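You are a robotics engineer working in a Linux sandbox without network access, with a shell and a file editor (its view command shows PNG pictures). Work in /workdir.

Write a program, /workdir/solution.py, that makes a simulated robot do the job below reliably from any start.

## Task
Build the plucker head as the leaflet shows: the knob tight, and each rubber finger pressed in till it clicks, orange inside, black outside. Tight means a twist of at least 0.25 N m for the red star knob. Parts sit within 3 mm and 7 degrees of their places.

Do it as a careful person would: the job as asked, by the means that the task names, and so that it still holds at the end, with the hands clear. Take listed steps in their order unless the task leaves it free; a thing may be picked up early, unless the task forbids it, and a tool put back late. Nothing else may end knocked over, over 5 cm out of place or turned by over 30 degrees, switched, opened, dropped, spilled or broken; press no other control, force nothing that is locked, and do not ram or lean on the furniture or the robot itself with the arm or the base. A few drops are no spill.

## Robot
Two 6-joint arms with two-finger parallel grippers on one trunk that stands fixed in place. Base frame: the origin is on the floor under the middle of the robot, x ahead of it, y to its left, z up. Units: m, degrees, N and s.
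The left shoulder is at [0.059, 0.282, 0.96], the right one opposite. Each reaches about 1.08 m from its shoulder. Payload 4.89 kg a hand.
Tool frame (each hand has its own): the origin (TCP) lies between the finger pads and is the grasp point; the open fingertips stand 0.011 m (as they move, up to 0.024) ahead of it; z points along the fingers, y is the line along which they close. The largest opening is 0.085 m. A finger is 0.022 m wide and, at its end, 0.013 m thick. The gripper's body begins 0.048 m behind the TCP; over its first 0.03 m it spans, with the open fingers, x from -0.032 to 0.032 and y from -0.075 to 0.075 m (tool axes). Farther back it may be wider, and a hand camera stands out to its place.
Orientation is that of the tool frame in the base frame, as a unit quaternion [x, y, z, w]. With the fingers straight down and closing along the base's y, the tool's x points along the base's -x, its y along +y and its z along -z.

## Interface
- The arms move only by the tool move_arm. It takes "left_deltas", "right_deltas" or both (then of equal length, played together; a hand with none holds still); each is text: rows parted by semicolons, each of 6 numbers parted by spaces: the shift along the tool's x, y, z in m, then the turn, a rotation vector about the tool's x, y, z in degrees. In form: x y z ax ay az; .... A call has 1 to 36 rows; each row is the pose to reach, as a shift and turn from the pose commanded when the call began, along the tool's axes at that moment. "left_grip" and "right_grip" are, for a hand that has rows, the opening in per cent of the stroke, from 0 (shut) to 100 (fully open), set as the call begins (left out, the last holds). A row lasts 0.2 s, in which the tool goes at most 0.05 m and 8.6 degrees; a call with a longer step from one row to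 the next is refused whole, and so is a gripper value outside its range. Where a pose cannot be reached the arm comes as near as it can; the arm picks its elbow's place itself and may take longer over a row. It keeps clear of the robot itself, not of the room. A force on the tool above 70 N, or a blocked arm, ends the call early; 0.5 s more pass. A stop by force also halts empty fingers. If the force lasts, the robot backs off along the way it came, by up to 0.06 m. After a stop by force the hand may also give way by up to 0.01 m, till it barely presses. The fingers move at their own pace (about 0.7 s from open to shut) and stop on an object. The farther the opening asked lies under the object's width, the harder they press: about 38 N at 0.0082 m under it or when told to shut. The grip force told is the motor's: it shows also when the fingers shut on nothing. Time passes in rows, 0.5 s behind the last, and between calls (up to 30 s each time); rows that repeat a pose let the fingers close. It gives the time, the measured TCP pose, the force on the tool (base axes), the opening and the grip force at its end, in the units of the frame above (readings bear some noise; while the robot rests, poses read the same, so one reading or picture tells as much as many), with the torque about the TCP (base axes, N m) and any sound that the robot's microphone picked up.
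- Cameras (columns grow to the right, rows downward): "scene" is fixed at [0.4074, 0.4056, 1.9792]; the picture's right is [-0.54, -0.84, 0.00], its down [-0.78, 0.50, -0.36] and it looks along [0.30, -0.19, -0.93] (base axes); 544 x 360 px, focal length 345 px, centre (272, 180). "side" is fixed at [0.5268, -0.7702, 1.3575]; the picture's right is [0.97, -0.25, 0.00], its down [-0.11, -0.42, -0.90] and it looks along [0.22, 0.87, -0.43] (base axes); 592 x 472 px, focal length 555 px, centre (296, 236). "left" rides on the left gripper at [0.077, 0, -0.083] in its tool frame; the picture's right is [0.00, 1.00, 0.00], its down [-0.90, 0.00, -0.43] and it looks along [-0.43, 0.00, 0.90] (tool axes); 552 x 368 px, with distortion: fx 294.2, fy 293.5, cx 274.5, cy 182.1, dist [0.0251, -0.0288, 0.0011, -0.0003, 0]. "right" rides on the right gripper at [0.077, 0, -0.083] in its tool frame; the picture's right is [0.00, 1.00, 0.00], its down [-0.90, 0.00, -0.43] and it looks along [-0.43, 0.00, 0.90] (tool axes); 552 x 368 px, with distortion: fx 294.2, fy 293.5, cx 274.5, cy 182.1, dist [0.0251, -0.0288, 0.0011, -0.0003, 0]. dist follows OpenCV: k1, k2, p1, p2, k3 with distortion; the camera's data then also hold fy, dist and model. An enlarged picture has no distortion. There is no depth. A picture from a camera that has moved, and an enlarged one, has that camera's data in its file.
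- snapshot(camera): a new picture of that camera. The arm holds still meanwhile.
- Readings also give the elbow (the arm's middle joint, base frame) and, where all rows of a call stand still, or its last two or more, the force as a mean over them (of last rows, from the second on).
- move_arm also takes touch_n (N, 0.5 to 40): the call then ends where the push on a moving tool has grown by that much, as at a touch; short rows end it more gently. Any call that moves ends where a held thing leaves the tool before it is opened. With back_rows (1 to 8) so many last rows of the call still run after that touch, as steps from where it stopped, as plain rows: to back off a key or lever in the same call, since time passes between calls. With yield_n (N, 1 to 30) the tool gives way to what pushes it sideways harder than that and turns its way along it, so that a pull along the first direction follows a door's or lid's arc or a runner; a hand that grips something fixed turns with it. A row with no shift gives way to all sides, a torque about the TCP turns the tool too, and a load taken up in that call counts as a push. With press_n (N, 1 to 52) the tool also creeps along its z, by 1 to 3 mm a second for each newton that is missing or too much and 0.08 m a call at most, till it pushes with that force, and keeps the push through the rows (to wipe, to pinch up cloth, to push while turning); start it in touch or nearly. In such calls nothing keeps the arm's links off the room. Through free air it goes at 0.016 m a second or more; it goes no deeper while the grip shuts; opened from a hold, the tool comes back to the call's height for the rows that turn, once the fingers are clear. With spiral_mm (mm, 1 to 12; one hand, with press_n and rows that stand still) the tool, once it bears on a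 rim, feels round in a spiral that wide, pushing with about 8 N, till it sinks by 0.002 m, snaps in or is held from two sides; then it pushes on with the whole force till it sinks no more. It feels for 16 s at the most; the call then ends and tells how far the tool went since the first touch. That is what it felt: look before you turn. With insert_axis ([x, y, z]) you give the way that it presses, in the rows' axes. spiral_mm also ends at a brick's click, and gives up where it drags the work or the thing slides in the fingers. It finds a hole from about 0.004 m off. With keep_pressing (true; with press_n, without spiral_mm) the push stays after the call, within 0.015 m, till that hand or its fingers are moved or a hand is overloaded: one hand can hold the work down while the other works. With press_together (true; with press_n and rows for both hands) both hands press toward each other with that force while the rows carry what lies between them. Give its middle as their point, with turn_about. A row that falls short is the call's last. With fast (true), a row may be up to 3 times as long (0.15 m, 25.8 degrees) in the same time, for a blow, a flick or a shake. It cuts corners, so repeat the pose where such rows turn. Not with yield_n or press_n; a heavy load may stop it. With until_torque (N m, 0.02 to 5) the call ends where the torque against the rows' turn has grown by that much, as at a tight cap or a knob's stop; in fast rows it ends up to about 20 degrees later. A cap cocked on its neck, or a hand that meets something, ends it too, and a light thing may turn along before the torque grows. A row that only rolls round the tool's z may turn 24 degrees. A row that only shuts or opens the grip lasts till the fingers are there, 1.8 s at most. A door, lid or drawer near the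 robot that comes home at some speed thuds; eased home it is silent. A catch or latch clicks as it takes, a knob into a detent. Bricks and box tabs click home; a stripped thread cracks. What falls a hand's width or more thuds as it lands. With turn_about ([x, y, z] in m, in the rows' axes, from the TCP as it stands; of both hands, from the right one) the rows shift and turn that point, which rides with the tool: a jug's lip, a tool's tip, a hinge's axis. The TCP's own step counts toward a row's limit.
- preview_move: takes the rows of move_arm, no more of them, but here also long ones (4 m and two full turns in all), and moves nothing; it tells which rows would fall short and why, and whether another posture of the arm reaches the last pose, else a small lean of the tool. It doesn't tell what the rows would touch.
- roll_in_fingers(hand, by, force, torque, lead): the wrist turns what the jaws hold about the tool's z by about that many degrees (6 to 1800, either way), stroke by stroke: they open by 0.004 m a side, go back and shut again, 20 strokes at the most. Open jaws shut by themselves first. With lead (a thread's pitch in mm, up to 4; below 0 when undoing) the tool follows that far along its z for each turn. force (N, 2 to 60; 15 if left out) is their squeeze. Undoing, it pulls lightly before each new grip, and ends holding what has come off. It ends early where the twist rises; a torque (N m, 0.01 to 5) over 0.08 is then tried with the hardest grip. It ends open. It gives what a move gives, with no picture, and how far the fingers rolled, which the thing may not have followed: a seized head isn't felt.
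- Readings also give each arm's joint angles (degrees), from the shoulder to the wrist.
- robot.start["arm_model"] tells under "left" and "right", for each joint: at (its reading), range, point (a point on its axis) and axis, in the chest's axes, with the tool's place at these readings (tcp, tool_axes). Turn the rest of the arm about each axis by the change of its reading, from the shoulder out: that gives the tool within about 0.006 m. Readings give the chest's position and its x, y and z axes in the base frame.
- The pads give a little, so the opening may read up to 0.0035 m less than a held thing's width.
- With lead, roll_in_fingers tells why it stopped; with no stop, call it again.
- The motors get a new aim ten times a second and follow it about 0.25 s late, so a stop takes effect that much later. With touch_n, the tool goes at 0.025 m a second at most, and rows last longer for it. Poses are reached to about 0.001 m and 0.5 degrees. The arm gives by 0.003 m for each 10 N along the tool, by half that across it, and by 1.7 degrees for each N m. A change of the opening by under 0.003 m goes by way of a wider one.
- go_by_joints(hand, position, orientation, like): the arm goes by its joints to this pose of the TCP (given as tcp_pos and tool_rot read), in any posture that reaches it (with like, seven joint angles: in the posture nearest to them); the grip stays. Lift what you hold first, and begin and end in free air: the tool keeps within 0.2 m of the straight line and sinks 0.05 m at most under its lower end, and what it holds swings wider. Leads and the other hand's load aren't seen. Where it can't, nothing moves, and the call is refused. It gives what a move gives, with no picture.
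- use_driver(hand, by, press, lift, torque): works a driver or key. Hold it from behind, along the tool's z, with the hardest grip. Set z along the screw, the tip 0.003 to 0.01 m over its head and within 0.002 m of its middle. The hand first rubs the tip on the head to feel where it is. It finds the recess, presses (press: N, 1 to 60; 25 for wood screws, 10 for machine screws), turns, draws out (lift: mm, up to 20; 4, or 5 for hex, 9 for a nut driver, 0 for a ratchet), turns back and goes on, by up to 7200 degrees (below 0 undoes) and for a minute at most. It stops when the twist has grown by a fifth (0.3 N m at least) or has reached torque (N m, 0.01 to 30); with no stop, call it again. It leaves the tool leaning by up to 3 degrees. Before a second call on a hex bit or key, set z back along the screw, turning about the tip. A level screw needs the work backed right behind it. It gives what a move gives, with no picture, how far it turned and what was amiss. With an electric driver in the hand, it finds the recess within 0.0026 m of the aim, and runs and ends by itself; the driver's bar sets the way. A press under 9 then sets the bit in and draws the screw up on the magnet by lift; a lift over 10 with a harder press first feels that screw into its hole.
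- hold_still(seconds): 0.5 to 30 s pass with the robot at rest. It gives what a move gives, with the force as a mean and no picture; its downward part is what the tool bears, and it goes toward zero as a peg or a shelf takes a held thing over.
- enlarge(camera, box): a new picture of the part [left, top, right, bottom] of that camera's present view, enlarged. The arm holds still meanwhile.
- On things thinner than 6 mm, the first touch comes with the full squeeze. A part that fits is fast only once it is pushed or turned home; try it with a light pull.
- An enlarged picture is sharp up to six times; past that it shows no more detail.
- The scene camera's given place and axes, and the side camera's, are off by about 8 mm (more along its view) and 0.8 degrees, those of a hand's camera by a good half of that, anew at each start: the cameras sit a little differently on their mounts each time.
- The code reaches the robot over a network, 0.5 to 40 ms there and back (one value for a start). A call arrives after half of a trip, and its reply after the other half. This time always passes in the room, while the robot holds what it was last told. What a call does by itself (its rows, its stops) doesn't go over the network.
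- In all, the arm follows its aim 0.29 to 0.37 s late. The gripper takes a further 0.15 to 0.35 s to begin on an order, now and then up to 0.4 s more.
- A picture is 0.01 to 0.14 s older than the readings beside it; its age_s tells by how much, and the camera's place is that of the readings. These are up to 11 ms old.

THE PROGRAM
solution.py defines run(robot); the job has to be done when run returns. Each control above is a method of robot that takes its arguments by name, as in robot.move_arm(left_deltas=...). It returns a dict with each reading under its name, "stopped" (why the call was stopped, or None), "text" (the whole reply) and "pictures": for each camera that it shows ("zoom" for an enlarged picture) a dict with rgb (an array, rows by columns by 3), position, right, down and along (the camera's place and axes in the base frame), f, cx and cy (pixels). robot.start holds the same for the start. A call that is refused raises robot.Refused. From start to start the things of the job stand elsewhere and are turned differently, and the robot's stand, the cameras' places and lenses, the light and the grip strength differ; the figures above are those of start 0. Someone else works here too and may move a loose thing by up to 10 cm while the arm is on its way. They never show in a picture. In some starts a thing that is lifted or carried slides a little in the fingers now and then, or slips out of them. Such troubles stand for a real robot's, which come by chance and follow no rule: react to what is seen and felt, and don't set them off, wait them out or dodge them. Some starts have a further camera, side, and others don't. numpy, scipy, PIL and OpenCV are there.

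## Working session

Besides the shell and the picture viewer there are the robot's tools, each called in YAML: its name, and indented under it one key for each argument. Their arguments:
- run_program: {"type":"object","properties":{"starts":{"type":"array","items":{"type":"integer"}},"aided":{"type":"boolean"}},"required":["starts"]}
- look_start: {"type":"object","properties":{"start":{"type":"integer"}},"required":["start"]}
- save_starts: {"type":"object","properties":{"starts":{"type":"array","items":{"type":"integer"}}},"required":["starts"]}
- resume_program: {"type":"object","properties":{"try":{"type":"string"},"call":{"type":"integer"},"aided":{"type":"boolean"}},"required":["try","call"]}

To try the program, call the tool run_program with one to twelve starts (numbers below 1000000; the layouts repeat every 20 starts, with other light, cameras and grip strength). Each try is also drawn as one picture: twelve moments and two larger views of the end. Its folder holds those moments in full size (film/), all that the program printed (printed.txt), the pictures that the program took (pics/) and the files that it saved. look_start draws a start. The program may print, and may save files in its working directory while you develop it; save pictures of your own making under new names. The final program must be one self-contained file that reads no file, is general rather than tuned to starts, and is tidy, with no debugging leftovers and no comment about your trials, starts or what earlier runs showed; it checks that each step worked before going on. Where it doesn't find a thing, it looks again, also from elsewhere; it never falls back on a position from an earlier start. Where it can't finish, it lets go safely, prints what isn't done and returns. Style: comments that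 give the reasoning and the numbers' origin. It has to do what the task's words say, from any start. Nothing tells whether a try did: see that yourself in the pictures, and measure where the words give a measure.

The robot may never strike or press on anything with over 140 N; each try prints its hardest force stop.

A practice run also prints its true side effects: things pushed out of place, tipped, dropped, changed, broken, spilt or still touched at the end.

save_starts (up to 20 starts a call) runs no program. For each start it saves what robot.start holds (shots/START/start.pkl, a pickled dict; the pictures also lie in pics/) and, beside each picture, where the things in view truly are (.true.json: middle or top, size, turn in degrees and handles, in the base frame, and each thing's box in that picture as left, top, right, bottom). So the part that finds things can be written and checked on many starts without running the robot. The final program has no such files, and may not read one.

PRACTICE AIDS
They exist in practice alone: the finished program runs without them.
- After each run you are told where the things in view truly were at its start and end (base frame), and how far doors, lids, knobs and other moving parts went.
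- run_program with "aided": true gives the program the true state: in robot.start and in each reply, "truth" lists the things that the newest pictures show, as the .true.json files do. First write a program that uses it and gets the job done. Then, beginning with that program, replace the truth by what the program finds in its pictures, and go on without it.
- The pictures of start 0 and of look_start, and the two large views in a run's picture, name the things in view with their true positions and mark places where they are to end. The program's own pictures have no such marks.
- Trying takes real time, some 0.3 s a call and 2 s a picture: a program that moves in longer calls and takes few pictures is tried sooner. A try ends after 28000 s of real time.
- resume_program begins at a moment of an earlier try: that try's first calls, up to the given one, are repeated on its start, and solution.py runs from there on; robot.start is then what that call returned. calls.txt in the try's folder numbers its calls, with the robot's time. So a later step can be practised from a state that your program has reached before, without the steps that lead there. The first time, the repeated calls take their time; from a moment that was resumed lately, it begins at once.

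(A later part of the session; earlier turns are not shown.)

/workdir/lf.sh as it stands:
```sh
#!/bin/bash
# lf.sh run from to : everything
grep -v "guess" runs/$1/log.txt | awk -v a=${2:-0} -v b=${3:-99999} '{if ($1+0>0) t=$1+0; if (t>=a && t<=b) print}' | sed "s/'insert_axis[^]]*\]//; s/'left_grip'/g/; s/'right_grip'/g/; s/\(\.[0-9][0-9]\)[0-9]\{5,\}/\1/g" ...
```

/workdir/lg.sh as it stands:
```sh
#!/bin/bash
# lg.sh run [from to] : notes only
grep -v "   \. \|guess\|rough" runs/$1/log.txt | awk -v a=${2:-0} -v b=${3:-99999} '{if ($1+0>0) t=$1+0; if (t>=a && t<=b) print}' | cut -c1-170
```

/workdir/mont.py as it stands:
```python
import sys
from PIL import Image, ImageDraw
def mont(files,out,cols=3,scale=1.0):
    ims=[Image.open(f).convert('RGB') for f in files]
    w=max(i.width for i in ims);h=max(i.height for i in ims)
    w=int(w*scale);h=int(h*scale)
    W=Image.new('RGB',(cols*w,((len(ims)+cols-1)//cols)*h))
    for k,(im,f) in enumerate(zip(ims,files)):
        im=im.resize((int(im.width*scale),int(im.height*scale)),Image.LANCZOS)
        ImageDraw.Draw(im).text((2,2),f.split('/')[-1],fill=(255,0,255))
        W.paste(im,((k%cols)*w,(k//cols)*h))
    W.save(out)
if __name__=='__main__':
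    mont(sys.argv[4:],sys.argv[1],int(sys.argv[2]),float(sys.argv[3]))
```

run_program:
  starts: [77,59,44,58,56,53]

```text
start 77: the program ran to its end; ended at 1316 s after 613 calls; force stops 0; side effects: none; picture: runs/019_start77/film.png
truly, at the start (base frame, m): plucker hub middle [0.905, 0.212, 0.891], turned 110.0 degrees; blue seal ring middle [0.791, 0.559, 0.85], turned -91.0 degrees; white finger plate middle [0.933, 0.47, 0.859], turned -71.0 degrees; brass washer middle [0.863, 0.682, 0.844], turned -155.0 degrees; red star knob middle [0.768, 0.411, 0.855], turned -104.0 degrees; black rubber finger middle [0.8, -0.03, 0.894], turned -90.0 degrees; black rubber finger middle [0.739, -0.018, 0.888], turned -160.0 degrees; black rubber finger middle [0.785, 0.041, 0.888], turned -7.0 degrees; black rubber finger middle [0.875, 0.04, 0.888], turned -179.0 degrees; black rubber finger middle [0.912, -0.294, 0.889], turned -170.0 degrees; black rubber finger middle [0.742, -0.085, 0.888], turned -52.0 degrees; black rubber finger middle [0.922, 0.061, 0.888], turned -98.0 degrees; black rubber finger middle [0.808, -0.288, 0.888], turned -145.0 degrees; orange rubber finger middle [0.725, -0.147, 0.888], turned 173.0 degrees; orange rubber finger middle [0.739, -0.285, 0.888], turned 58.0 degrees; orange rubber finger middle [0.725, -0.199, 0.888], turned -146.0 degrees
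truly, at the end (base frame, m): plucker hub middle [0.905, 0.212, 0.891], turned 110.0 degrees; blue seal ring middle [0.905, 0.213, 0.882], turned -121.0 degrees; white finger plate middle [0.904, 0.213, 0.903], turned -70.0 degrees; brass washer middle [0.905, 0.213, 0.923], turned 162.0 degrees; red star knob middle [0.905, 0.212, 0.938], turned 159.0 degrees; black rubber finger middle [0.8, -0.03, 0.894], turned -90.0 degrees; black rubber finger middle [0.739, -0.018, 0.888], turned -160.0 degrees; black rubber finger middle [0.785, 0.041, 0.888], turned -7.0 degrees; black rubber finger middle [0.897, 0.097, 0.851], turned 137.0 degrees; black rubber finger middle [0.721, 0.151, 0.889], turned -140.0 degrees; black rubber finger middle [0.742, -0.085, 0.888], turned -52.0 degrees; black rubber finger middle [0.926, 0.057, 0.889], turned -93.0 degrees; black rubber finger middle [0.808, -0.288, 0.888], turned -145.0 degrees; orange rubber finger middle [0.92, 0.169, 0.939], turned -179.0 degrees; orange rubber finger middle [0.861, 0.197, 0.939], turned 94.0 degrees; orange rubber finger middle [0.948, 0.228, 0.939], turned -86.0 degrees
the left arm does not reach its aim
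the jaws met something beside the black part
the jaws met something beside the black part
the jaws met something beside the black part
the jaws met something beside the black part
the jaws met something beside the black part
the jaws met something beside the black part
the jaws met something beside the black part
Giving up after 7 tries. Not done: 8 black finger(s)

start 59: the program ran to its end; ended at 487 s after 304 calls; force stops 0; side effects: none; picture: runs/019_start59/film.png
truly, at the start (base frame, m): plucker hub middle [0.747, 0.02, 0.891], turned -90.0 degrees; blue seal ring middle [0.704, 0.521, 0.846], turned -148.0 degrees; white finger plate middle [0.832, 0.325, 0.859], turned -70.0 degrees; brass washer middle [0.648, 0.341, 0.849], turned -150.0 degrees; red star knob middle [0.63, 0.193, 0.853], turned 70.0 degrees; black rubber finger middle [0.751, -0.118, 0.888], turned 155.0 degrees; black rubber finger middle [0.624, -0.231, 0.888], turned 53.0 degrees; black rubber finger middle [0.625, -0.334, 0.888], turned -1.0 degrees; black rubber finger middle [0.67, -0.09, 0.888], turned 101.0 degrees; black rubber finger middle [0.825, -0.36, 0.894], turned 139.0 degrees; black rubber finger middle [0.816, -0.092, 0.888], turned 99.0 degrees; black rubber finger middle [0.857, 0.013, 0.888], turned 93.0 degrees; black rubber finger middle [0.824, -0.3, 0.894], turned -90.0 degrees; orange rubber finger middle [0.642, -0.158, 0.888], turned -80.0 degrees; orange rubber finger middle [0.634, -0.035, 0.888], turned 104.0 degrees; orange rubber finger middle [0.845, -0.476, 0.888], turned -43.0 degrees
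truly, at the end (base frame, m): plucker hub middle [0.747, 0.02, 0.891], turned -90.0 degrees; blue seal ring middle [0.747, 0.021, 0.882], turned 169.0 degrees; white finger plate middle [0.747, 0.02, 0.904], turned -90.0 degrees; brass washer middle [0.654, 0.345, 0.85], turned -150.0 degrees; red star knob middle [0.625, 0.194, 0.85], turned 74.0 degrees; black rubber finger middle [0.751, -0.118, 0.888], turned 155.0 degrees; black rubber finger middle [0.624, -0.231, 0.888], turned 53.0 degrees; black rubber finger middle [0.625, -0.334, 0.888], turned -1.0 degrees; black rubber finger middle [0.67, -0.09, 0.888], turned 101.0 degrees; black rubber finger middle [0.825, -0.36, 0.894], turned 139.0 degrees; black rubber finger middle [0.816, -0.092, 0.888], turned 99.0 degrees; black rubber finger middle [0.659, 0.14, 0.889], turned 100.0 degrees; black rubber finger middle [0.824, -0.3, 0.894], turned -90.0 degrees; orange rubber finger middle [0.642, -0.158, 0.888], turned -80.0 degrees; orange rubber finger middle [0.634, -0.035, 0.888], turned 104.0 degrees; orange rubber finger middle [0.845, -0.476, 0.888], turned -43.0 degrees
something came up with the washer part
something came up with the washer part
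something came up with the washer part
something came up with the washer part
something came up with the washer part
something came up with the washer part
something came up with the washer part
Giving up after 7 tries. Not done: washer, knob, 4 orange finger(s), 8 black finger(s)

start 44: the program ran to its end; ended at 836 s after 420 calls; force stops 0; side effects: none; picture: runs/019_start44/film.png
truly, at the start (base frame, m): plucker hub middle [0.757, 0.173, 0.891], turned 97.0 degrees; blue seal ring middle [0.687, 0.56, 0.85], turned -90.0 degrees; white finger plate middle [0.832, 0.475, 0.859], turned -70.0 degrees; brass washer middle [0.629, 0.399, 0.844], turned 13.0 degrees; red star knob middle [0.668, 0.482, 0.855], turned 5.0 degrees; black rubber finger middle [0.7, -0.03, 0.894], turned -90.0 degrees; black rubber finger middle [0.748, -0.288, 0.888], turned -42.0 degrees; black rubber finger middle [0.824, 0.051, 0.888], turned 103.0 degrees; black rubber finger middle [0.905, -0.065, 0.87], turned -87.0 degrees; black rubber finger middle [0.655, -0.296, 0.888], turned 43.0 degrees; black rubber finger middle [0.629, -0.104, 0.888], turned -93.0 degrees; black rubber finger middle [0.762, -0.03, 0.894], turned -124.0 degrees; black rubber finger middle [0.629, -0.156, 0.888], turned -174.0 degrees; orange rubber finger middle [0.633, 0.061, 0.888], turned 42.0 degrees; orange rubber finger middle [0.701, -0.21, 0.894], turned -125.0 degrees; orange rubber finger middle [0.827, -0.329, 0.888], turned 3.0 degrees
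truly, at the end (base frame, m): plucker hub middle [0.757, 0.173, 0.891], turned 97.0 degrees; blue seal ring middle [0.757, 0.172, 0.882], turned -142.0 degrees; white finger plate middle [0.756, 0.173, 0.903], turned -83.0 degrees; brass washer middle [0.756, 0.173, 0.923], turned 7.0 degrees; red star knob middle [0.757, 0.173, 0.938], turned -28.0 degrees; black rubber finger middle [0.718, 0.24, 0.939], turned -75.0 degrees; black rubber finger middle [0.736, 0.099, 0.939], turned -12.0 degrees; black rubber finger middle [0.794, 0.106, 0.939], turned 111.0 degrees; black rubber finger middle [0.823, 0.211, 0.939], turned -26.0 degrees; black rubber finger middle [0.689, 0.135, 0.939], turned 80.0 degrees; black rubber finger middle [0.777, 0.247, 0.939], turned -48.0 degrees; black rubber finger middle [0.682, 0.193, 0.939], turned -109.0 degrees; black rubber finger middle [0.831, 0.152, 0.939], turned -159.0 degrees; orange rubber finger middle [0.751, 0.218, 0.939], turned 57.0 degrees; orange rubber finger middle [0.711, 0.167, 0.939], turned -96.0 degrees; orange rubber finger middle [0.762, 0.127, 0.939], turned 33.0 degrees
The plucker head is built.

start 58: the program ran to its end; ended at 874 s after 421 calls; force stops 0; side effects: none; picture: runs/019_start58/film.png
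truly, at the start (base frame, m): plucker hub middle [0.747, 0.07, 0.891], turned -90.0 degrees; blue seal ring middle [0.687, 0.46, 0.85], turned -90.0 degrees; white finger plate middle [0.832, 0.375, 0.859], turned -70.0 degrees; brass washer middle [0.627, 0.363, 0.844], turned 37.0 degrees; red star knob middle [0.728, 0.198, 0.85], turned -86.0 degrees; black rubber finger middle [0.638, -0.045, 0.888], turned 132.0 degrees; black rubber finger middle [0.63, -0.255, 0.888], turned 86.0 degrees; black rubber finger middle [0.873, -0.038, 0.851], turned 144.0 degrees; black rubber finger middle [0.763, -0.072, 0.888], turned -133.0 degrees; black rubber finger middle [0.629, -0.142, 0.888], turned 117.0 degrees; black rubber finger middle [0.629, 0.125, 0.888], turned -117.0 degrees; black rubber finger middle [0.829, -0.204, 0.894], turned -102.0 degrees; black rubber finger middle [0.757, -0.373, 0.888], turned 47.0 degrees; orange rubber finger middle [0.825, -0.044, 0.889], turned 44.0 degrees; orange rubber finger middle [0.849, -0.398, 0.888], turned 72.0 degrees; orange rubber finger middle [0.707, -0.364, 0.888], turned 2.0 degrees
truly, at the end (base frame, m): plucker hub middle [0.747, 0.07, 0.891], turned -90.0 degrees; blue seal ring middle [0.746, 0.07, 0.882], turned -149.0 degrees; white finger plate middle [0.748, 0.069, 0.903], turned -90.0 degrees; brass washer middle [0.747, 0.071, 0.923], turned 22.0 degrees; red star knob middle [0.747, 0.07, 0.938], turned -62.0 degrees; black rubber finger middle [0.676, 0.099, 0.939], turned 147.0 degrees; black rubber finger middle [0.819, 0.04, 0.939], turned 86.0 degrees; black rubber finger middle [0.718, 0.141, 0.939], turned 61.0 degrees; black rubber finger middle [0.718, -0.002, 0.939], turned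 -141.0 degrees; black rubber finger middle [0.819, 0.099, 0.939], turned -175.0 degrees; black rubber finger middle [0.777, 0.141, 0.939], turned -95.0 degrees; black rubber finger middle [0.676, 0.04, 0.939], turned -79.0 degrees; black rubber finger middle [0.777, -0.002, 0.939], turned 40.0 degrees; orange rubber finger middle [0.794, 0.069, 0.939], turned 52.0 degrees; orange rubber finger middle [0.702, 0.069, 0.939], turned 109.0 degrees; orange rubber finger middle [0.748, 0.023, 0.939], turned 32.0 degrees
The plucker head is built.

start 56: the program ran to its end; ended at 846 s after 410 calls; force stops 0; side effects: none; picture: runs/019_start56/film.png
truly, at the start (base frame, m): plucker hub middle [0.84, 0.114, 0.891], turned -104.0 degrees; blue seal ring middle [0.787, 0.46, 0.85], turned -90.0 degrees; white finger plate middle [0.932, 0.375, 0.859], turned -70.0 degrees; brass washer middle [0.802, 0.578, 0.844], turned 2.0 degrees; red star knob middle [0.733, 0.276, 0.853], turned -121.0 degrees; black rubber finger middle [0.748, -0.365, 0.888], turned -32.0 degrees; black rubber finger middle [0.876, -0.387, 0.888], turned -172.0 degrees; black rubber finger middle [0.741, -0.033, 0.888], turned -82.0 degrees; black rubber finger middle [0.725, -0.141, 0.888], turned -36.0 degrees; black rubber finger middle [0.736, -0.289, 0.888], turned 42.0 degrees; black rubber finger middle [0.832, -0.033, 0.888], turned 107.0 degrees; black rubber finger middle [0.931, -0.026, 0.888], turned -89.0 degrees; black rubber finger middle [0.924, -0.25, 0.894], turned -90.0 degrees; orange rubber finger middle [0.743, -0.228, 0.888], turned 20.0 degrees; orange rubber finger middle [0.944, -0.406, 0.888], turned 15.0 degrees; orange rubber finger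 middle [0.801, -0.383, 0.888], turned 155.0 degrees
truly, at the end (base frame, m): plucker hub middle [0.84, 0.114, 0.891], turned -104.0 degrees; blue seal ring middle [0.84, 0.114, 0.882], turned -63.0 degrees; white finger plate middle [0.839, 0.114, 0.903], turned -104.0 degrees; brass washer middle [0.84, 0.115, 0.923], turned -31.0 degrees; red star knob middle [0.84, 0.114, 0.938], turned -167.0 degrees; black rubber finger middle [0.793, 0.053, 0.939], turned 5.0 degrees; black rubber finger middle [0.763, 0.103, 0.939], turned -134.0 degrees; black rubber finger middle [0.828, 0.191, 0.939], turned -82.0 degrees; black rubber finger middle [0.885, 0.176, 0.939], turned 8.0 degrees; black rubber finger middle [0.916, 0.126, 0.939], turned 125.0 degrees; black rubber finger middle [0.901, 0.068, 0.939], turned 40.0 degrees; black rubber finger middle [0.85, 0.038, 0.939], turned -22.0 degrees; black rubber finger middle [0.778, 0.16, 0.939], turned -112.0 degrees; orange rubber finger middle [0.851, 0.159, 0.939], turned 28.0 degrees; orange rubber finger middle [0.795, 0.126, 0.939], turned 60.0 degrees; orange rubber finger middle [0.828, 0.07, 0.939], turned -175.0 degrees
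The plucker head is built.

start 53: the program ran to its end; ended at 810 s after 395 calls; force stops 0; side effects: none; picture: runs/019_start53/film.png
truly, at the start (base frame, m): plucker hub middle [0.819, 0.093, 0.891], turned 81.0 degrees; blue seal ring middle [0.725, 0.489, 0.85], turned -92.0 degrees; white finger plate middle [0.867, 0.399, 0.859], turned -72.0 degrees; brass washer middle [0.719, 0.404, 0.848], turned -92.0 degrees; red star knob middle [0.676, 0.199, 0.85], turned 82.0 degrees; black rubber finger middle [0.672, -0.265, 0.888], turned 3.0 degrees; black rubber finger middle [0.679, -0.206, 0.888], turned 120.0 degrees; black rubber finger middle [0.945, -0.129, 0.882], turned 41.0 degrees; black rubber finger middle [0.765, -0.389, 0.888], turned 129.0 degrees; black rubber finger middle [0.726, -0.062, 0.888], turned 20.0 degrees; black rubber finger middle [0.674, -0.039, 0.888], turned 166.0 degrees; black rubber finger middle [0.812, -0.034, 0.888], turned 160.0 degrees; black rubber finger middle [0.874, -0.25, 0.894], turned -90.0 degrees; orange rubber finger middle [0.689, 0.089, 0.888], turned -68.0 degrees; orange rubber finger middle [0.703, -0.389, 0.888], turned 172.0 degrees; orange rubber finger middle [0.675, -0.137, 0.888], turned 66.0 degrees
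truly, at the end (base frame, m): plucker hub middle [0.819, 0.094, 0.891], turned 81.0 degrees; blue seal ring middle [0.818, 0.094, 0.882], turned -137.0 degrees; white finger plate middle [0.818, 0.094, 0.903], turned -100.0 degrees; brass washer middle [0.819, 0.093, 0.923], turned -118.0 degrees; red star knob middle [0.819, 0.094, 0.938], turned 47.0 degrees; black rubber finger middle [0.884, 0.053, 0.939], turned 2.0 degrees; black rubber finger middle [0.836, 0.019, 0.939], turned 128.0 degrees; black rubber finger middle [0.753, 0.135, 0.939], turned 8.0 degrees; black rubber finger middle [0.743, 0.077, 0.939], turned 166.0 degrees; black rubber finger middle [0.859, 0.159, 0.939], turned 58.0 degrees; black rubber finger middle [0.801, 0.169, 0.939], turned -179.0 degrees; black rubber finger middle [0.893, 0.111, 0.939], turned 174.0 degrees; black rubber finger middle [0.777, 0.029, 0.939], turned -67.0 degrees; orange rubber finger middle [0.864, 0.086, 0.939], turned -67.0 degrees; orange rubber finger middle [0.811, 0.049, 0.939], turned -150.0 degrees; orange rubber finger middle [0.826, 0.139, 0.939], turned 88.0 degrees
The plucker head is built.
```

```bash
cd /workdir && ./lg.sh 019_start77 410 900 | cut -c1-200 | grep -v "^      black.*0\.[789].$"; echo; ./lf.sh 019_start59 150 260 200
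```

```text
 411.3 tray [894.82 472.95   0.  ] [270.82 291.87] 1.27
 411.3 fingers 
      black [ 911.2 -292.6  837.9] tilt 0.8 yaw 0.0 0.93 
      black [785.   42.5 839. ] tilt 0.5 yaw 0.0 0.92 
      orange [ 738.7 -283.6  839.3] tilt 0.2 yaw -0.0 0.91 
      black [ 808.1 -286.2  837.9] tilt 0.3 yaw 0.0 0.90 
      black [921.4  62.1 838.7] tilt 0.2 yaw -0.0 0.88 
      orange [ 724.8 -197.1  838.9] tilt 0.3 yaw -0.0 0.88 
      black [742.1 -83.2 838.2] tilt 0.3 yaw -0.0 0.88 
      orange [ 724.3 -144.8  839.4] tilt 0.2 yaw 0.0 0.85 
      black [739.2 -16.4 838. ] tilt 0.1 yaw 0.0 0.85 
      black [800.5 -28.4 845.4] tilt 0.5 yaw 0.0 0.82 
      black [874.9  41.5 838.9] tilt 0.2 yaw 0.0 0.81 
      orange [ 928.  -271.9  853.8] tilt 93.3 yaw -50.6 0.79 
      black [ 741.1 -177.   841.7] tilt 89.5 yaw 88.4 0.48 
      black [1018.4  797.6  836.4] tilt 49.5 yaw -129.6 0.46
 454.4 closer orange [ 928.  -271.9  853.8] tilt 93.3 yaw -50.6 
      orange [ 927.9 -271.9  855.4] tilt 94.5 yaw -50.7 0.82
 454.4 pairs [(0, 0, 3.5, 3.5), (1, 3, 1.3, 1.5), (2, 2, 0.6, 0.6), (3, 1, 3.3, 74.3)]
 454.4 CHOICE orange [ 738.7 -283.6  839.3] tilt 0.2 yaw -0.0 -> orange [947.2 229.3 890.4] tilt 0.0 yaw 0.0 left 37.50 None
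 469.6 last look left orange [ 739.4 -284.3  839.8] tilt 0.4 yaw -0.0 0.82 [ 0.43 -0.55  0.44] cost 1.80
 476.4 delivery left orange [947.2 229.3 890.4] tilt 0.0 yaw 0.0 cost 0.00 spin 24
 481.7 in hand orange 0.09 False [ 0.43 -0.28 -0.05] [ 0.06  0.25 -0.41]
 481.7 in hand orange 0.39 False [-12.37   1.67  11.6 ] [ -0.24 -15.06   4.28]
 486.4 MISHAP the left arm does not reach its aim
 486.4 delivery left orange [780.  303.8 840. ] tilt 0.0 yaw 0.0 cost 0.00 spin 24
 498.2 in hand orange 0.33 False [-1.07  1.88  1.18] [-0.5  -0.48  2.73]
 498.2 in hand orange 0.87 True [9.37 1.1  8.82] [0.07 5.19 0.44]
 536.4 tray [894.66 473.04   0.  ] [269.75 291.98] 1.49
 536.4 fingers 
      black [922.3  61.9 839.1] tilt 0.6 yaw -0.0 0.94 
      black [742.  -83.4 838.2] tilt 0.2 yaw 0.0 0.93 
      black [ 911.  -292.6  838.2] tilt 0.4 yaw 0.0 0.92 
      black [ 808.1 -286.2  838. ] tilt 0.4 yaw -0.0 0.90 
      orange [ 724.5 -145.   839.2] tilt 0.2 yaw -0.0 0.89 
      orange [779.5 305.  841.1] tilt 0.3 yaw -0.0 0.88 
      black [785.6  42.5 838.5] tilt 0.3 yaw 0.0 0.88 
      orange [ 724.9 -197.4  839.1] tilt 0.2 yaw -0.0 0.88 
      black [739.3 -16.2 838.4] tilt 0.4 yaw -0.0 0.86 
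      black [800.7 -28.7 846.2] tilt 0.8 yaw -0.0 0.86 
      black [859.4  68.1 853.5] tilt 93.5 yaw 39.4 0.78 
      orange [ 927.1 -271.8  854.3] tilt 93.2 yaw -50.1 0.75 
      black [ 741.7 -180.6  839.2] tilt 86.6 yaw 88.9 0.48
 577.0 closer black [859.4  68.1 853.5] tilt 93.5 yaw 39.4 
 596.5 closer orange [ 927.1 -271.8  854.3] tilt 93.2 yaw -50.1 
      orange [ 928.1 -271.7  855.3] tilt 94.4 yaw -50.8 0.84
 596.5 pairs [(0, 3, 0.7, 0.7), (1, 1, 0.2, 0.2), (2, 0, 1.3, 1.5), (3, 2, 3.2, 74.7)]
 596.5 CHOICE orange [ 724.9 -197.4  839.1] tilt 0.2 yaw -0.0 -> orange [947.2 229.3 890.4] tilt 0.0 yaw 0.0 left 22.50 None
 611.7 last look left orange [ 725.2 -197.9  839.8] tilt 0.2 yaw -0.0 0.92 [ 0.2  -0.41  0.69] cost 0.80
 619.5 delivery left orange [947.2 229.3 890.4] tilt 0.0 yaw 0.0 cost 0.00 spin 24
 624.4 in hand orange 0.80 True [-1.26  0.37  0.67] [ 0.27 -1.58 -0.78]
 624.4 in hand orange 0.80 False [-1.27  0.34  0.58] [ 0.09 -1.68 -1.45]
 631.4 fed orange [946.8 229.2 890.4] tilt 0.7 yaw 60.6 [-0.34 -0.18 -0.06] True
 634.0 pairs [(0, 2, 1.3, 1.3), (1, 1, 0.1, 0.1), (2, 0, 3.7, 81.7)]
 634.0 CHOICE orange [ 724.5 -145.   839.2] tilt 0.2 yaw -0.0 -> orange [919.7 170.7 890.3] tilt 0.0 yaw 0.0 left 22.50 None
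 639.4 last look left orange [ 725.1 -145.5  839.6] tilt 0.2 yaw -0.0 0.92 [ 0.42 -0.46  0.36] cost 0.70
 646.0 delivery left orange [919.7 170.7 890.3] tilt 0.0 yaw 0.0 cost 0.00 spin 22
 650.4 in hand orange 0.85 True [-0.3   0.62  0.28] [ 0.02 -0.56 -0.06]
 655.7 fed orange [920.2 169.9 890. ] tilt 0.4 yaw 7.6 [ 0.45 -0.8  -0.29] True
 658.3 pairs [(0, 1, 0.1, 0.1), (1, 0, 3.7, 81.7)]
 658.3 CHOICE orange [779.5 305.  841.1] tilt 0.3 yaw -0.0 -> orange [861.1 198.1 890.5] tilt 0.0 yaw 0.0 left 7.50 None
 662.4 last look left orange [778.8 305.1 841. ] tilt 0.5 yaw -0.0 0.90 [-1.01  0.19 -0.08] cost 0.10
 668.9 delivery left orange [861.1 198.1 890.5] tilt 0.0 yaw 0.0 cost 0.00 spin 23
 672.4 in hand orange 0.40 False [ 2.2   0.7  -0.11] [-0.21  1.85  0.25]
 672.4 in hand orange 0.54 True [0.07 0.21 1.75] [ 0.46 -2.65 -1.43]
 679.9 fed orange [858.5 197.6 893.8] tilt 0.4 yaw -5.6 [-2.52 -0.56  3.27] True
 682.6 pairs [(0, 0, 3.7, 81.8)]
 682.6 ASIDE black [ 911.  -292.6  838.2] tilt 0.4 yaw 0.0 right 15.00 0.28
 692.0 last look right black [ 911.3 -292.8  839.2] tilt 0.4 yaw 0.0 0.89 [ 0.26 -0.16  0.99] cost 0.30
 698.5 delivery right black [720.  153.8 840. ] tilt 0.0 yaw 0.0 cost 0.00 spin 28
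 706.2 in hand black 0.86 True [-0.4   0.12 -0.24] [ 0.54 -0.8  -0.97]
 713.7 pairs [(0, 0, 3.7, 3.7)]
 713.7 CHOICE orange [ 928.1 -271.7  855.3] tilt 94.4 yaw -50.8 -> orange [888.5 256.8 890.7] tilt 0.0 yaw 0.0 left 7.50 None
 718.9 last look right orange [ 928.4 -271.9  855.2] tilt 94.4 yaw -51.0 0.92 [ 0.14 -0.27 -0.09] cost 3.10
 727.5 in hand orange 0.80 True [ 1.16 -0.19  0.79] [-0.04 -2.38 -0.54]
 727.5 in hand orange 0.80 False [ 1.77 -0.15 -0.48] [-0.01 -2.   -0.51]
 727.5 handover cost 1.00 [ 0.81 -0.07  1.08] [ 0.78  0.62 -0.07] [-0.    0.82  0.57]
 732.0 in hand orange 0.74 True [-1.03  0.77 -1.19] [ 0.   -0.03  0.  ]
 732.0 in hand orange 0.74 False [-0.77  0.85 -1.78] [0.   0.15 0.06]
 750.0 delivery left orange [888.5 256.8 890.7] tilt 0.0 yaw 0.0 cost 0.60 spin 23
 752.6 in hand orange 0.77 True [-1.01  2.18 -0.08] [-1.   -0.55  0.83]
 752.6 in hand orange 0.83 True [-1.41  2.51  1.08] [-0.72  0.14  3.47]
 759.5 fed orange [889.4 256.3 888.6] tilt 0.3 yaw 109.5 [ 0.93 -0.52 -2.11] True
 762.5 pairs [(0, 0, 12.4, 12.4), (1, 7, 2.9, 3.0), (2, 4, 3.6, 3.6), (3, 6, 2.3, 2.3), (4, 5, 2.9, 2.9), (5, 1, 2.1, 2.1), (6, 3, 49.9, 54.0), (7, 2, 0.3, 0.3)]
 762.5 CHOICE black [858.8  68.3 854.6] tilt 94.0 yaw 38.8 -> black [827.5 217.2 890.7] tilt 0.0 yaw 0.0 left 0.00 None
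 776.8 last look right black [858.   67.9 855. ] tilt 94.0 yaw 38.8 0.87 [-0.9  -0.35  0.36] cost 54.00
 781.0 MISHAP the jaws met something beside the black part
 812.0 tray [895.06 472.64   0.  ] [270.66 291.48] 1.27
 812.0 fingers 
      black [924.5  59.  839.2] tilt 0.3 yaw 0.0 0.92 
      black [ 807.8 -286.2  838.1] tilt 0.4 yaw 0.0 0.91 
      black [742.1 -83.4 838.5] tilt 0.3 yaw -0.0 0.88 
      black [785.2  42.2 839.6] tilt 0.3 yaw -0.0 0.88 
      black [739.  -16.5 838.7] tilt 0.1 yaw -0.0 0.87 
      black [800.4 -28.4 845.9] tilt 0.5 yaw -0.0 0.86 
      black [720.9 152.4 839.4] tilt 0.1 yaw 0.0 0.86 
 837.1 closer black [859.1  68.1 853.5] tilt 93.3 yaw 38.9 
 837.1 pairs [(0, 0, 12.9, 12.9), (1, 4, 3.6, 3.6), (2, 1, 2.1, 2.2), (3, 6, 2.3, 2.3), (4, 7, 2.9, 2.9), (5, 5, 2.9, 2.9), (6, 2, 0.3, 0.3), (7, 3, 58.4, 61.5)]
 837.1 CHOICE black [858.7  68.4 854.8] tilt 94.0 yaw 38.8 -> black [827.5 217.2 890.7] tilt 0.0 yaw 0.0 left 0.00 None
 855.1 last look right black [857.7  68.  855.2] tilt 94.2 yaw 38.8 0.89 [-1.02 -0.38  0.25] cost 61.40
 860.2 MISHAP the jaws met something beside the black part
 891.5 tray [893.89 472.46   0.  ] [271.15 291.97] 1.59
 891.5 fingers 
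      black [ 807.9 -286.1  838.4] tilt 0.2 yaw 0.0 0.96 
      black [785.6  42.4 838.6] tilt 0.1 yaw -0.0 0.94 
      black [720.9 152.4 839.4] tilt 0.2 yaw -0.0 0.91 
      black [924.8  58.7 839.5] tilt 0.2 yaw -0.0 0.91 
      black [741.9 -83.3 838.5] tilt 0.2 yaw 0.0 0.84 
      black [739.1 -16.3 838.7] tilt 0.1 yaw -0.0 0.82 
      black [800.2 -28.4 846.3] tilt 0.4 yaw -0.0 0.81 

 151.8    . l n=9 {g: 99.99} p=[ 758.3  607.6 1136.3] F=[ 0.9  0.4 -0.3] T=[0.02, 0.0, -0.01] o=85.5  
 153.6    . l n=6 {g: 99.99} p=[ 605.4  478.9 1108. ] F=[-0.6  0.5  0.2] T=[0.03, 0.0, 0.02] o=85.5  
 155.6    . l n=6 {g: 99.99} p=[ 757.9  358.2 1135.6] F=[-0.1  0.6  0.1] T=[-0.01, 0.03, -0.01] o=85.5  
 157.4    . l n=6 {g: 99.99} p=[ 604.7  245.8 1106.4] F=[-0.4  0.7 -0.1] T=[0.04, 0.03, 0.02] o=85.5  
 159.2    . l n=6 {g: 99.99} p=[ 760.5  109.3 1137.7] F=[ 0.1  0.7 -0.4] T=[-0.02, 0.0, -0.02] o=84.7  
 161.1    . l n=6 {g: 99.99} p=[ 609.6    8.1 1105.5] F=[0.7 0.5 0.7] T=[0.0, 0.01, 0.0] o=85.0  
 161.1 rough washer [650.5 342.7 843.4] tilt 3.4 yaw 0.0 0.73
 163.7    . l n=9 {g: 99.99} p=[557.4 312.  991.6] F=[-0.2 -0.1  0.6] T=[-0.01, 0.02, 0.01] o=84.8  
 165.7    . l n=7 {g: 99.99} p=[ 631.5  348.8 1002.1] F=[0.  0.7 0.1] T=[-0.04, 0.0, 0.04] o=84.8  
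 165.7 [0.84]
 165.7 inspect washer [649.5 342.2 844.3] tilt 2.3 yaw -0.2 0.84
 165.7 rough knob [627.7 195.6 837.4] tilt 3.0 yaw 13.7 0.79
 167.8    . l n=6 {g: 99.99} p=[529.  186.9 991.8] F=[ 0.  -0.1 -0.2] T=[0.03, 0.0, 0.0] o=85.2  
 169.8    . l n=7 {g: 99.99} p=[ 610.   208.1 1002.6] F=[ 0.2 -0.8  0.2] T=[0.02, 0.0, -0.06] o=84.8  
 169.8 [0.94 0.94 0.34 0.94]
 169.8 inspect knob [624.7 195.1 840.5] tilt 0.5 yaw 13.7 0.94
 169.8 tray [793.75 326.25   0.  ] [287.5 267.5] 90.00
 169.8 fingers 
      black [660.3 141.8 838.2] tilt 0.3 yaw 0.0 0.91 
      orange [ 642.9 -156.5  839.6] tilt 0.4 yaw 0.0 0.91 
      orange [634.5 -33.5 839.1] tilt 0.1 yaw -0.0 0.91 
      black [671.7 -88.1 838.3] tilt 0.4 yaw -0.0 0.85 
      black [ 752.4 -117.2  838.4] tilt 0.2 yaw -0.0 0.74 
      black [817.3 -90.8 845.2] tilt 0.5 yaw -0.0 0.50 
      black [614.4 334.4 878.5] tilt 85.9 yaw -94.9 0.48
 191.0    . l n=5 {g: 60.0} p=[649.4 343.6 988.9] F=[-0.2  1.2 -0.9] T=[0.02, -0.01, -0.02] o=50.8  
 192.2    . l n=3  p=[647.8 341.5 913.4] F=[-0.7  0.1  0. ] T=[0.0, -0.01, -0.02] o=50.8  
 192.2 last look left washer [649.2 341.9 844.4] tilt 1.7 yaw -0.3 0.75 [-0.28 -0.28  0.06] cost 1.20
 193.2    . l n=2  p=[649.1 342.  913.8] F=[1.  0.3 0.4] T=[-0.02, 0.0, -0.06] o=50.8  
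 195.8    . l n=7 {'touch_n': 6} p=[648.6 342.1 869.1] F=[ 0.7  0.1 -0.3] T=[0.01, -0.02, 0.01] o=50.8  
 197.2    . l n=1 {g: 0.0} p=[648.5 342.1 869.2] F=[-0.1 -0.3  0.1] T=[0.0, 0.06, 0.0] o=36.1  
 198.5    . l n=4  p=[647.9 342.2 886.2] F=[ 0.  -0.3 -3.8] T=[-0.08, 0.25, -0.19] o=36.1  
 199.8    . l n=3  p=[649.2 343.3 870. ] F=[ 0.5  0.6 -3.6] T=[-0.06, 0.04, 0.18] o=36.1  
 199.8 MISHAP something came up with the washer part
 201.0    . l n=1 {g: 56.58} p=[649.1 343.2 870.1] F=[-0.   0.1 -0.8] T=[0.04, 0.02, 0.03] o=48.3  
 202.4    . l n=4  p=[650.  342.  986.6] F=[-0.9  0.3  0. ] T=[0.0, 0.0, 0.02] o=48.3  
 203.2    . r n=1 {g: 100.0} p=[ 450.1 -549.9 1150.2] F=[-0.2 -0.1 -0.3] T=[0.01, 0.01, -0.01] o=85.1  
 204.2    . r n=2  p=[ 450.1 -549.9 1150.2] F=[ 0.  -0.1 -0.4] T=[0.02, 0.01, -0.04] o=85.1  
 206.8    . l n=10 {g: 99.99} p=[ 603.7  623.6 1106.5] F=[-0.8  0.2  0.2] T=[-0.03, 0.01, 0.02] o=84.8  
 208.6    . l n=6 {g: 99.99} p=[ 759.5  509.3 1137.2] F=[-0.8 -0.8  0.2] T=[0.04, 0.02, -0.01] o=84.8  
 210.4    . l n=6 {g: 99.99} p=[ 604.5  389.  1106.9] F=[-1.2 -0.1  0.5] T=[-0.03, 0.01, -0.04] o=84.8  
 212.4    . l n=6 {g: 99.99} p=[ 758.3  262.1 1136.2] F=[ 0.3 -0.1  0.2] T=[0.02, -0.03, 0.0] o=84.8  
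 214.3    . l n=6 {g: 99.99} p=[ 607.5  154.7 1106.5] F=[-0.3  0.6 -0.5] T=[0.02, 0.0, 0.0] o=84.8  
 216.2    . l n=6 {g: 99.99} p=[ 735.6   20.  1127.7] F=[-0.1 -0.4  0.5] T=[-0.02, 0.0, 0.01] o=84.8  
 216.2 rough washer [652.  344.  843.5] tilt 1.3 yaw -0.0 0.78
 219.0    . l n=10 {g: 99.99} p=[558.6 311.9 991.3] F=[ 0.5 -0.2  0.3] T=[-0.01, 0.01, 0.0] o=84.8  
 221.0    . l n=7 {g: 99.99} p=[ 631.7  350.3 1002.9] F=[-0.5  0.  -0.1] T=[0.02, -0.01, 0.02] o=84.8  
 221.0 [0.82]
 221.0 inspect washer [651.1 343.8 844.5] tilt 2.0 yaw 0.0 0.82
 221.0 rough knob [627.2 194.6 837.6] tilt 2.3 yaw 13.9 0.79
 223.2    . l n=6 {g: 99.99} p=[529.6 189.  994.6] F=[ 0.1 -0.4 -0.4] T=[0.01, -0.04, 0.0] o=84.8  
 225.2    . l n=7 {g: 99.99} p=[ 609.7  206.1 1001.4] F=[0.4 0.5 0.6] T=[0.04, 0.02, 0.04] o=84.8  
 225.2 [0.95 0.95 0.27 0.95]
 225.2 inspect knob [625.2 194.8 839.8] tilt 0.2 yaw 13.7 0.95
 225.2 tray [796.25 328.75   0.  ] [287.5 267.5] 90.00
 225.2 fingers 
      black [660.4 141.6 838.2] tilt 0.2 yaw -0.0 0.96 
      black [672.1 -88.9 837.4] tilt 0.5 yaw -0.0 0.89 
      orange [ 643.3 -157.5  837.6] tilt 0.6 yaw -0.0 0.86 
      orange [634.3 -33.6 839.5] tilt 0.2 yaw 0.0 0.81 
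      black [ 752.8 -117.3  837. ] tilt 1.0 yaw 0.0 0.78 
      black [ 815.2 -281.5  870.5] tilt 102.7 yaw -60.4 0.66 
      black [817.1 -90.5 841. ] tilt 0.7 yaw -0.0 0.57 
      black [ 845.5 -391.2  843.7] tilt 59.3 yaw 119.9 0.57 
      black [615.  327.  869.7] tilt 49.5 yaw -106.7 0.52 
      black [891.2  94.2 943.7] tilt 123.8 yaw -18.7 0.45
 243.5    . l n=16 {g: 60.0} p=[650.2 343.4 987.7] F=[0.9 0.1 0.7] T=[-0.01, -0.03, 0.01] o=50.4  
 244.7    . l n=3  p=[650.1 343.4 913.4] F=[-0.1 -0.8  0.6] T=[0.01, -0.03, -0.02] o=50.4  
 244.7 last look left washer [650.6 343.4 844.6] tilt 1.5 yaw 0.0 0.82 [-0.42 -0.42  0.15] cost 1.70
 245.7    . l n=2  p=[650.2 343.4 913.5] F=[-0.5  0.3  0.3] T=[0.0, 0.0, 0.01] o=50.4  
 248.2    . l n=7 {'touch_n': 6} p=[650.4 343.4 869.3] F=[-0.2 -0.7  0.1] T=[0.03, 0.01, -0.03] o=50.4  
 250.0    . l n=1 {g: 0.0} p=[650.4 343.4 869.5] F=[-0.1  0.1  0. ] T=[0.02, -0.01, 0.02] o=35.5  
 251.4    . l n=4  p=[649.9 343.4 887.7] F=[-0.4 -0.5 -4.3] T=[-0.02, 0.46, -0.14] o=36.1  
 252.6    . l n=3  p=[650.3 343.2 870.6] F=[-0.5  0.1 -0.8] T=[0.02, -0.21, -0.15] o=35.8  
 252.6 MISHAP something came up with the washer part
 253.7    . l n=1 {g: 56.23} p=[650.5 343.6 869.4] F=[-0.7  0.   0.2] T=[0.0, -0.03, 0.0] o=47.6  
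 255.1    . l n=4  p=[649.7 343.3 987.2] F=[ 0.7  0.1 -1. ] T=[-0.01, 0.0, 0.02] o=47.6  
 255.9    . r n=1 {g: 100.0} p=[ 450.2 -549.9 1150.2] F=[-0.3 -0.2 -0.2] T=[0.0, 0.01, 0.01] o=85.1  
 256.9    . r n=2  p=[ 450.2 -549.9 1150.2] F=[ 0.1 -0.  -0.2] T=[-0.01, 0.02, 0.02] o=85.1  
 259.7    . l n=11 {g: 99.99} p=[ 759.4  577.9 1137.3] F=[ 0.  -0.2 -0.2] T=[-0.02, 0.0, 0.01] o=85.3  
```

```bash
cd /workdir && ./lf.sh 019_start77 454 500 190; python3 mont.py pics/a.png 3 1 runs/019_start77/v*_0469.jpg runs/019_start77/v*_0481.jpg runs/019_start77/v*_0498.jpg runs/019_start77/v*_0672.jpg runs/019_start77/v*_0776.jpg runs/019_start77/v*_0855.jpg;  python3 mont.py pics/b.png 3 1 runs/019_start59/v*_0165.jpg runs/019_start59/v*_0192.jpg runs/019_start59/v*_0244.jpg $(ls runs/019_start59/v*_0169.jpg | head -4)
```

```text
 454.4    . r n=7 {g: 99.99} p=[ 902.  -383.4 1044.2] F=[ 0.2 -1.   0.4] T=[-0.02, 0.0, 0.02] o=85.2  
 454.4 closer orange [ 928.  -271.9  853.8] tilt 93.3 yaw -50.6 
      orange [ 927.9 -271.9  855.4] tilt 94.5 yaw -50.7 0.82
 454.4 pairs [(0, 0, 3.5, 3.5), (1, 3, 1.3, 1.5), (2, 2, 0.6, 0.6), (3, 1, 3.3, 74.3)]
 454.4 CHOICE orange [ 738.7 -283.6  839.3] tilt 0.2 yaw -0.0 -> orange [947.2 229.3 890.4] tilt 0.0 yaw 0.0 left 37.50 None
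 463.2    . r n=13  p=[ 450.5 -550.  1151.6] F=[ 1.2 -0.5 -0.3] T=[-0.04, 0.02, 0.01] o=85.2  
 468.6    . l n=23 {g: 40.0} p=[ 736.3 -276.2  984.9] F=[-0.1  0.5  0.6] T=[-0.01, 0.05, -0.01] o=34.5  
 469.6    . l n=2  p=[ 734.  -281.1  973.7] F=[0.  0.5 0.1] T=[0.03, 0.0, 0.0] o=34.5  
 469.6 last look left orange [ 739.4 -284.3  839.8] tilt 0.4 yaw -0.0 0.82 [ 0.43 -0.55  0.44] cost 1.80
 470.8    . l n=2  p=[ 733.9 -281.2  973.6] F=[-0.7  0.  -0.5] T=[-0.04, -0.02, 0.02] o=34.5  
 473.4    . l n=7 {'touch_n': 6} p=[ 734.1 -280.7  929.1] F=[ 0.  -0.5  0.2] T=[0.01, -0.01, -0.01] o=34.1  
 474.9    . l n=1 {g: 0.0} p=[ 734.1 -280.7  929.2] F=[ 0.2 -0.   0. ] T=[0.04, 0.0, -0.02] o=18.4  
 476.4    . l n=4  p=[ 734.2 -280.2  947.1] F=[-0.1  0.1 -0. ] T=[0.04, -0.01, -0.01] o=18.4  
 476.4 delivery left orange [947.2 229.3 890.4] tilt 0.0 yaw 0.0 cost 0.00 spin 24
 477.9    . l n=4  p=[ 734.7 -280.7 1054.3] F=[ 0.1 -0.3 -0.1] T=[-0.04, 0.01, 0.0] o=15.4  
 481.7    . l n=15  p=[ 941.3  230.8 1052.5] F=[-0.2 -1.  -1.2] T=[0.03, 0.0, 0.02] o=15.4  
 481.7 in hand orange 0.09 False [ 0.43 -0.28 -0.05] [ 0.06  0.25 -0.41]
 481.7 in hand orange 0.39 False [-12.37   1.67  11.6 ] [ -0.24 -15.06   4.28]
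 482.9    . l n=2  p=[ 941.8  228.6 1048.1] F=[-0.1  0.  -0.2] T=[0.0, -0.01, -0.03] o=15.4  
 484.0    . l n=2  p=[ 941.  229. 1047.] F=[-0.2  0.6 -1.1] T=[0.01, 0.0, -0.02] o=15.4  
 485.2    . l n=3  p=[ 941.5  228.6 1017.8] F=[ 3.3  0.3 28.9] T=[-0.03, -0.39, -0.04] o=15.4  
 486.4    . l n=2  p=[ 941.5  228.9 1003.1] F=[ 5.9 -0.7 36.8] T=[-0.03, -0.57, -0.02] o=16.6  
 486.4 MISHAP the left arm does not reach its aim
 486.4 delivery left orange [780.  303.8 840. ] tilt 0.0 yaw 0.0 cost 0.00 spin 24
 496.1    . l n=3  p=[ 943.2  229.  1029. ] F=[-0.8  0.7 -0.5] T=[0.0, 0.05, 0.03] o=16.6  
 498.2    . l n=7  p=[ 774.3  304.7 1053.7] F=[ 0.3 -1.1 -0.8] T=[0.02, -0.02, -0.01] o=16.6  
 498.2 in hand orange 0.33 False [-1.07  1.88  1.18] [-0.5  -0.48  2.73]
 498.2 in hand orange 0.87 True [9.37 1.1  8.82] [0.07 5.19 0.44]
 499.4    . l n=2  p=[ 767.2  303.  1059.7] F=[-0.7  0.2  0.7] T=[-0.03, 0.01, -0.01] o=16.6  
```

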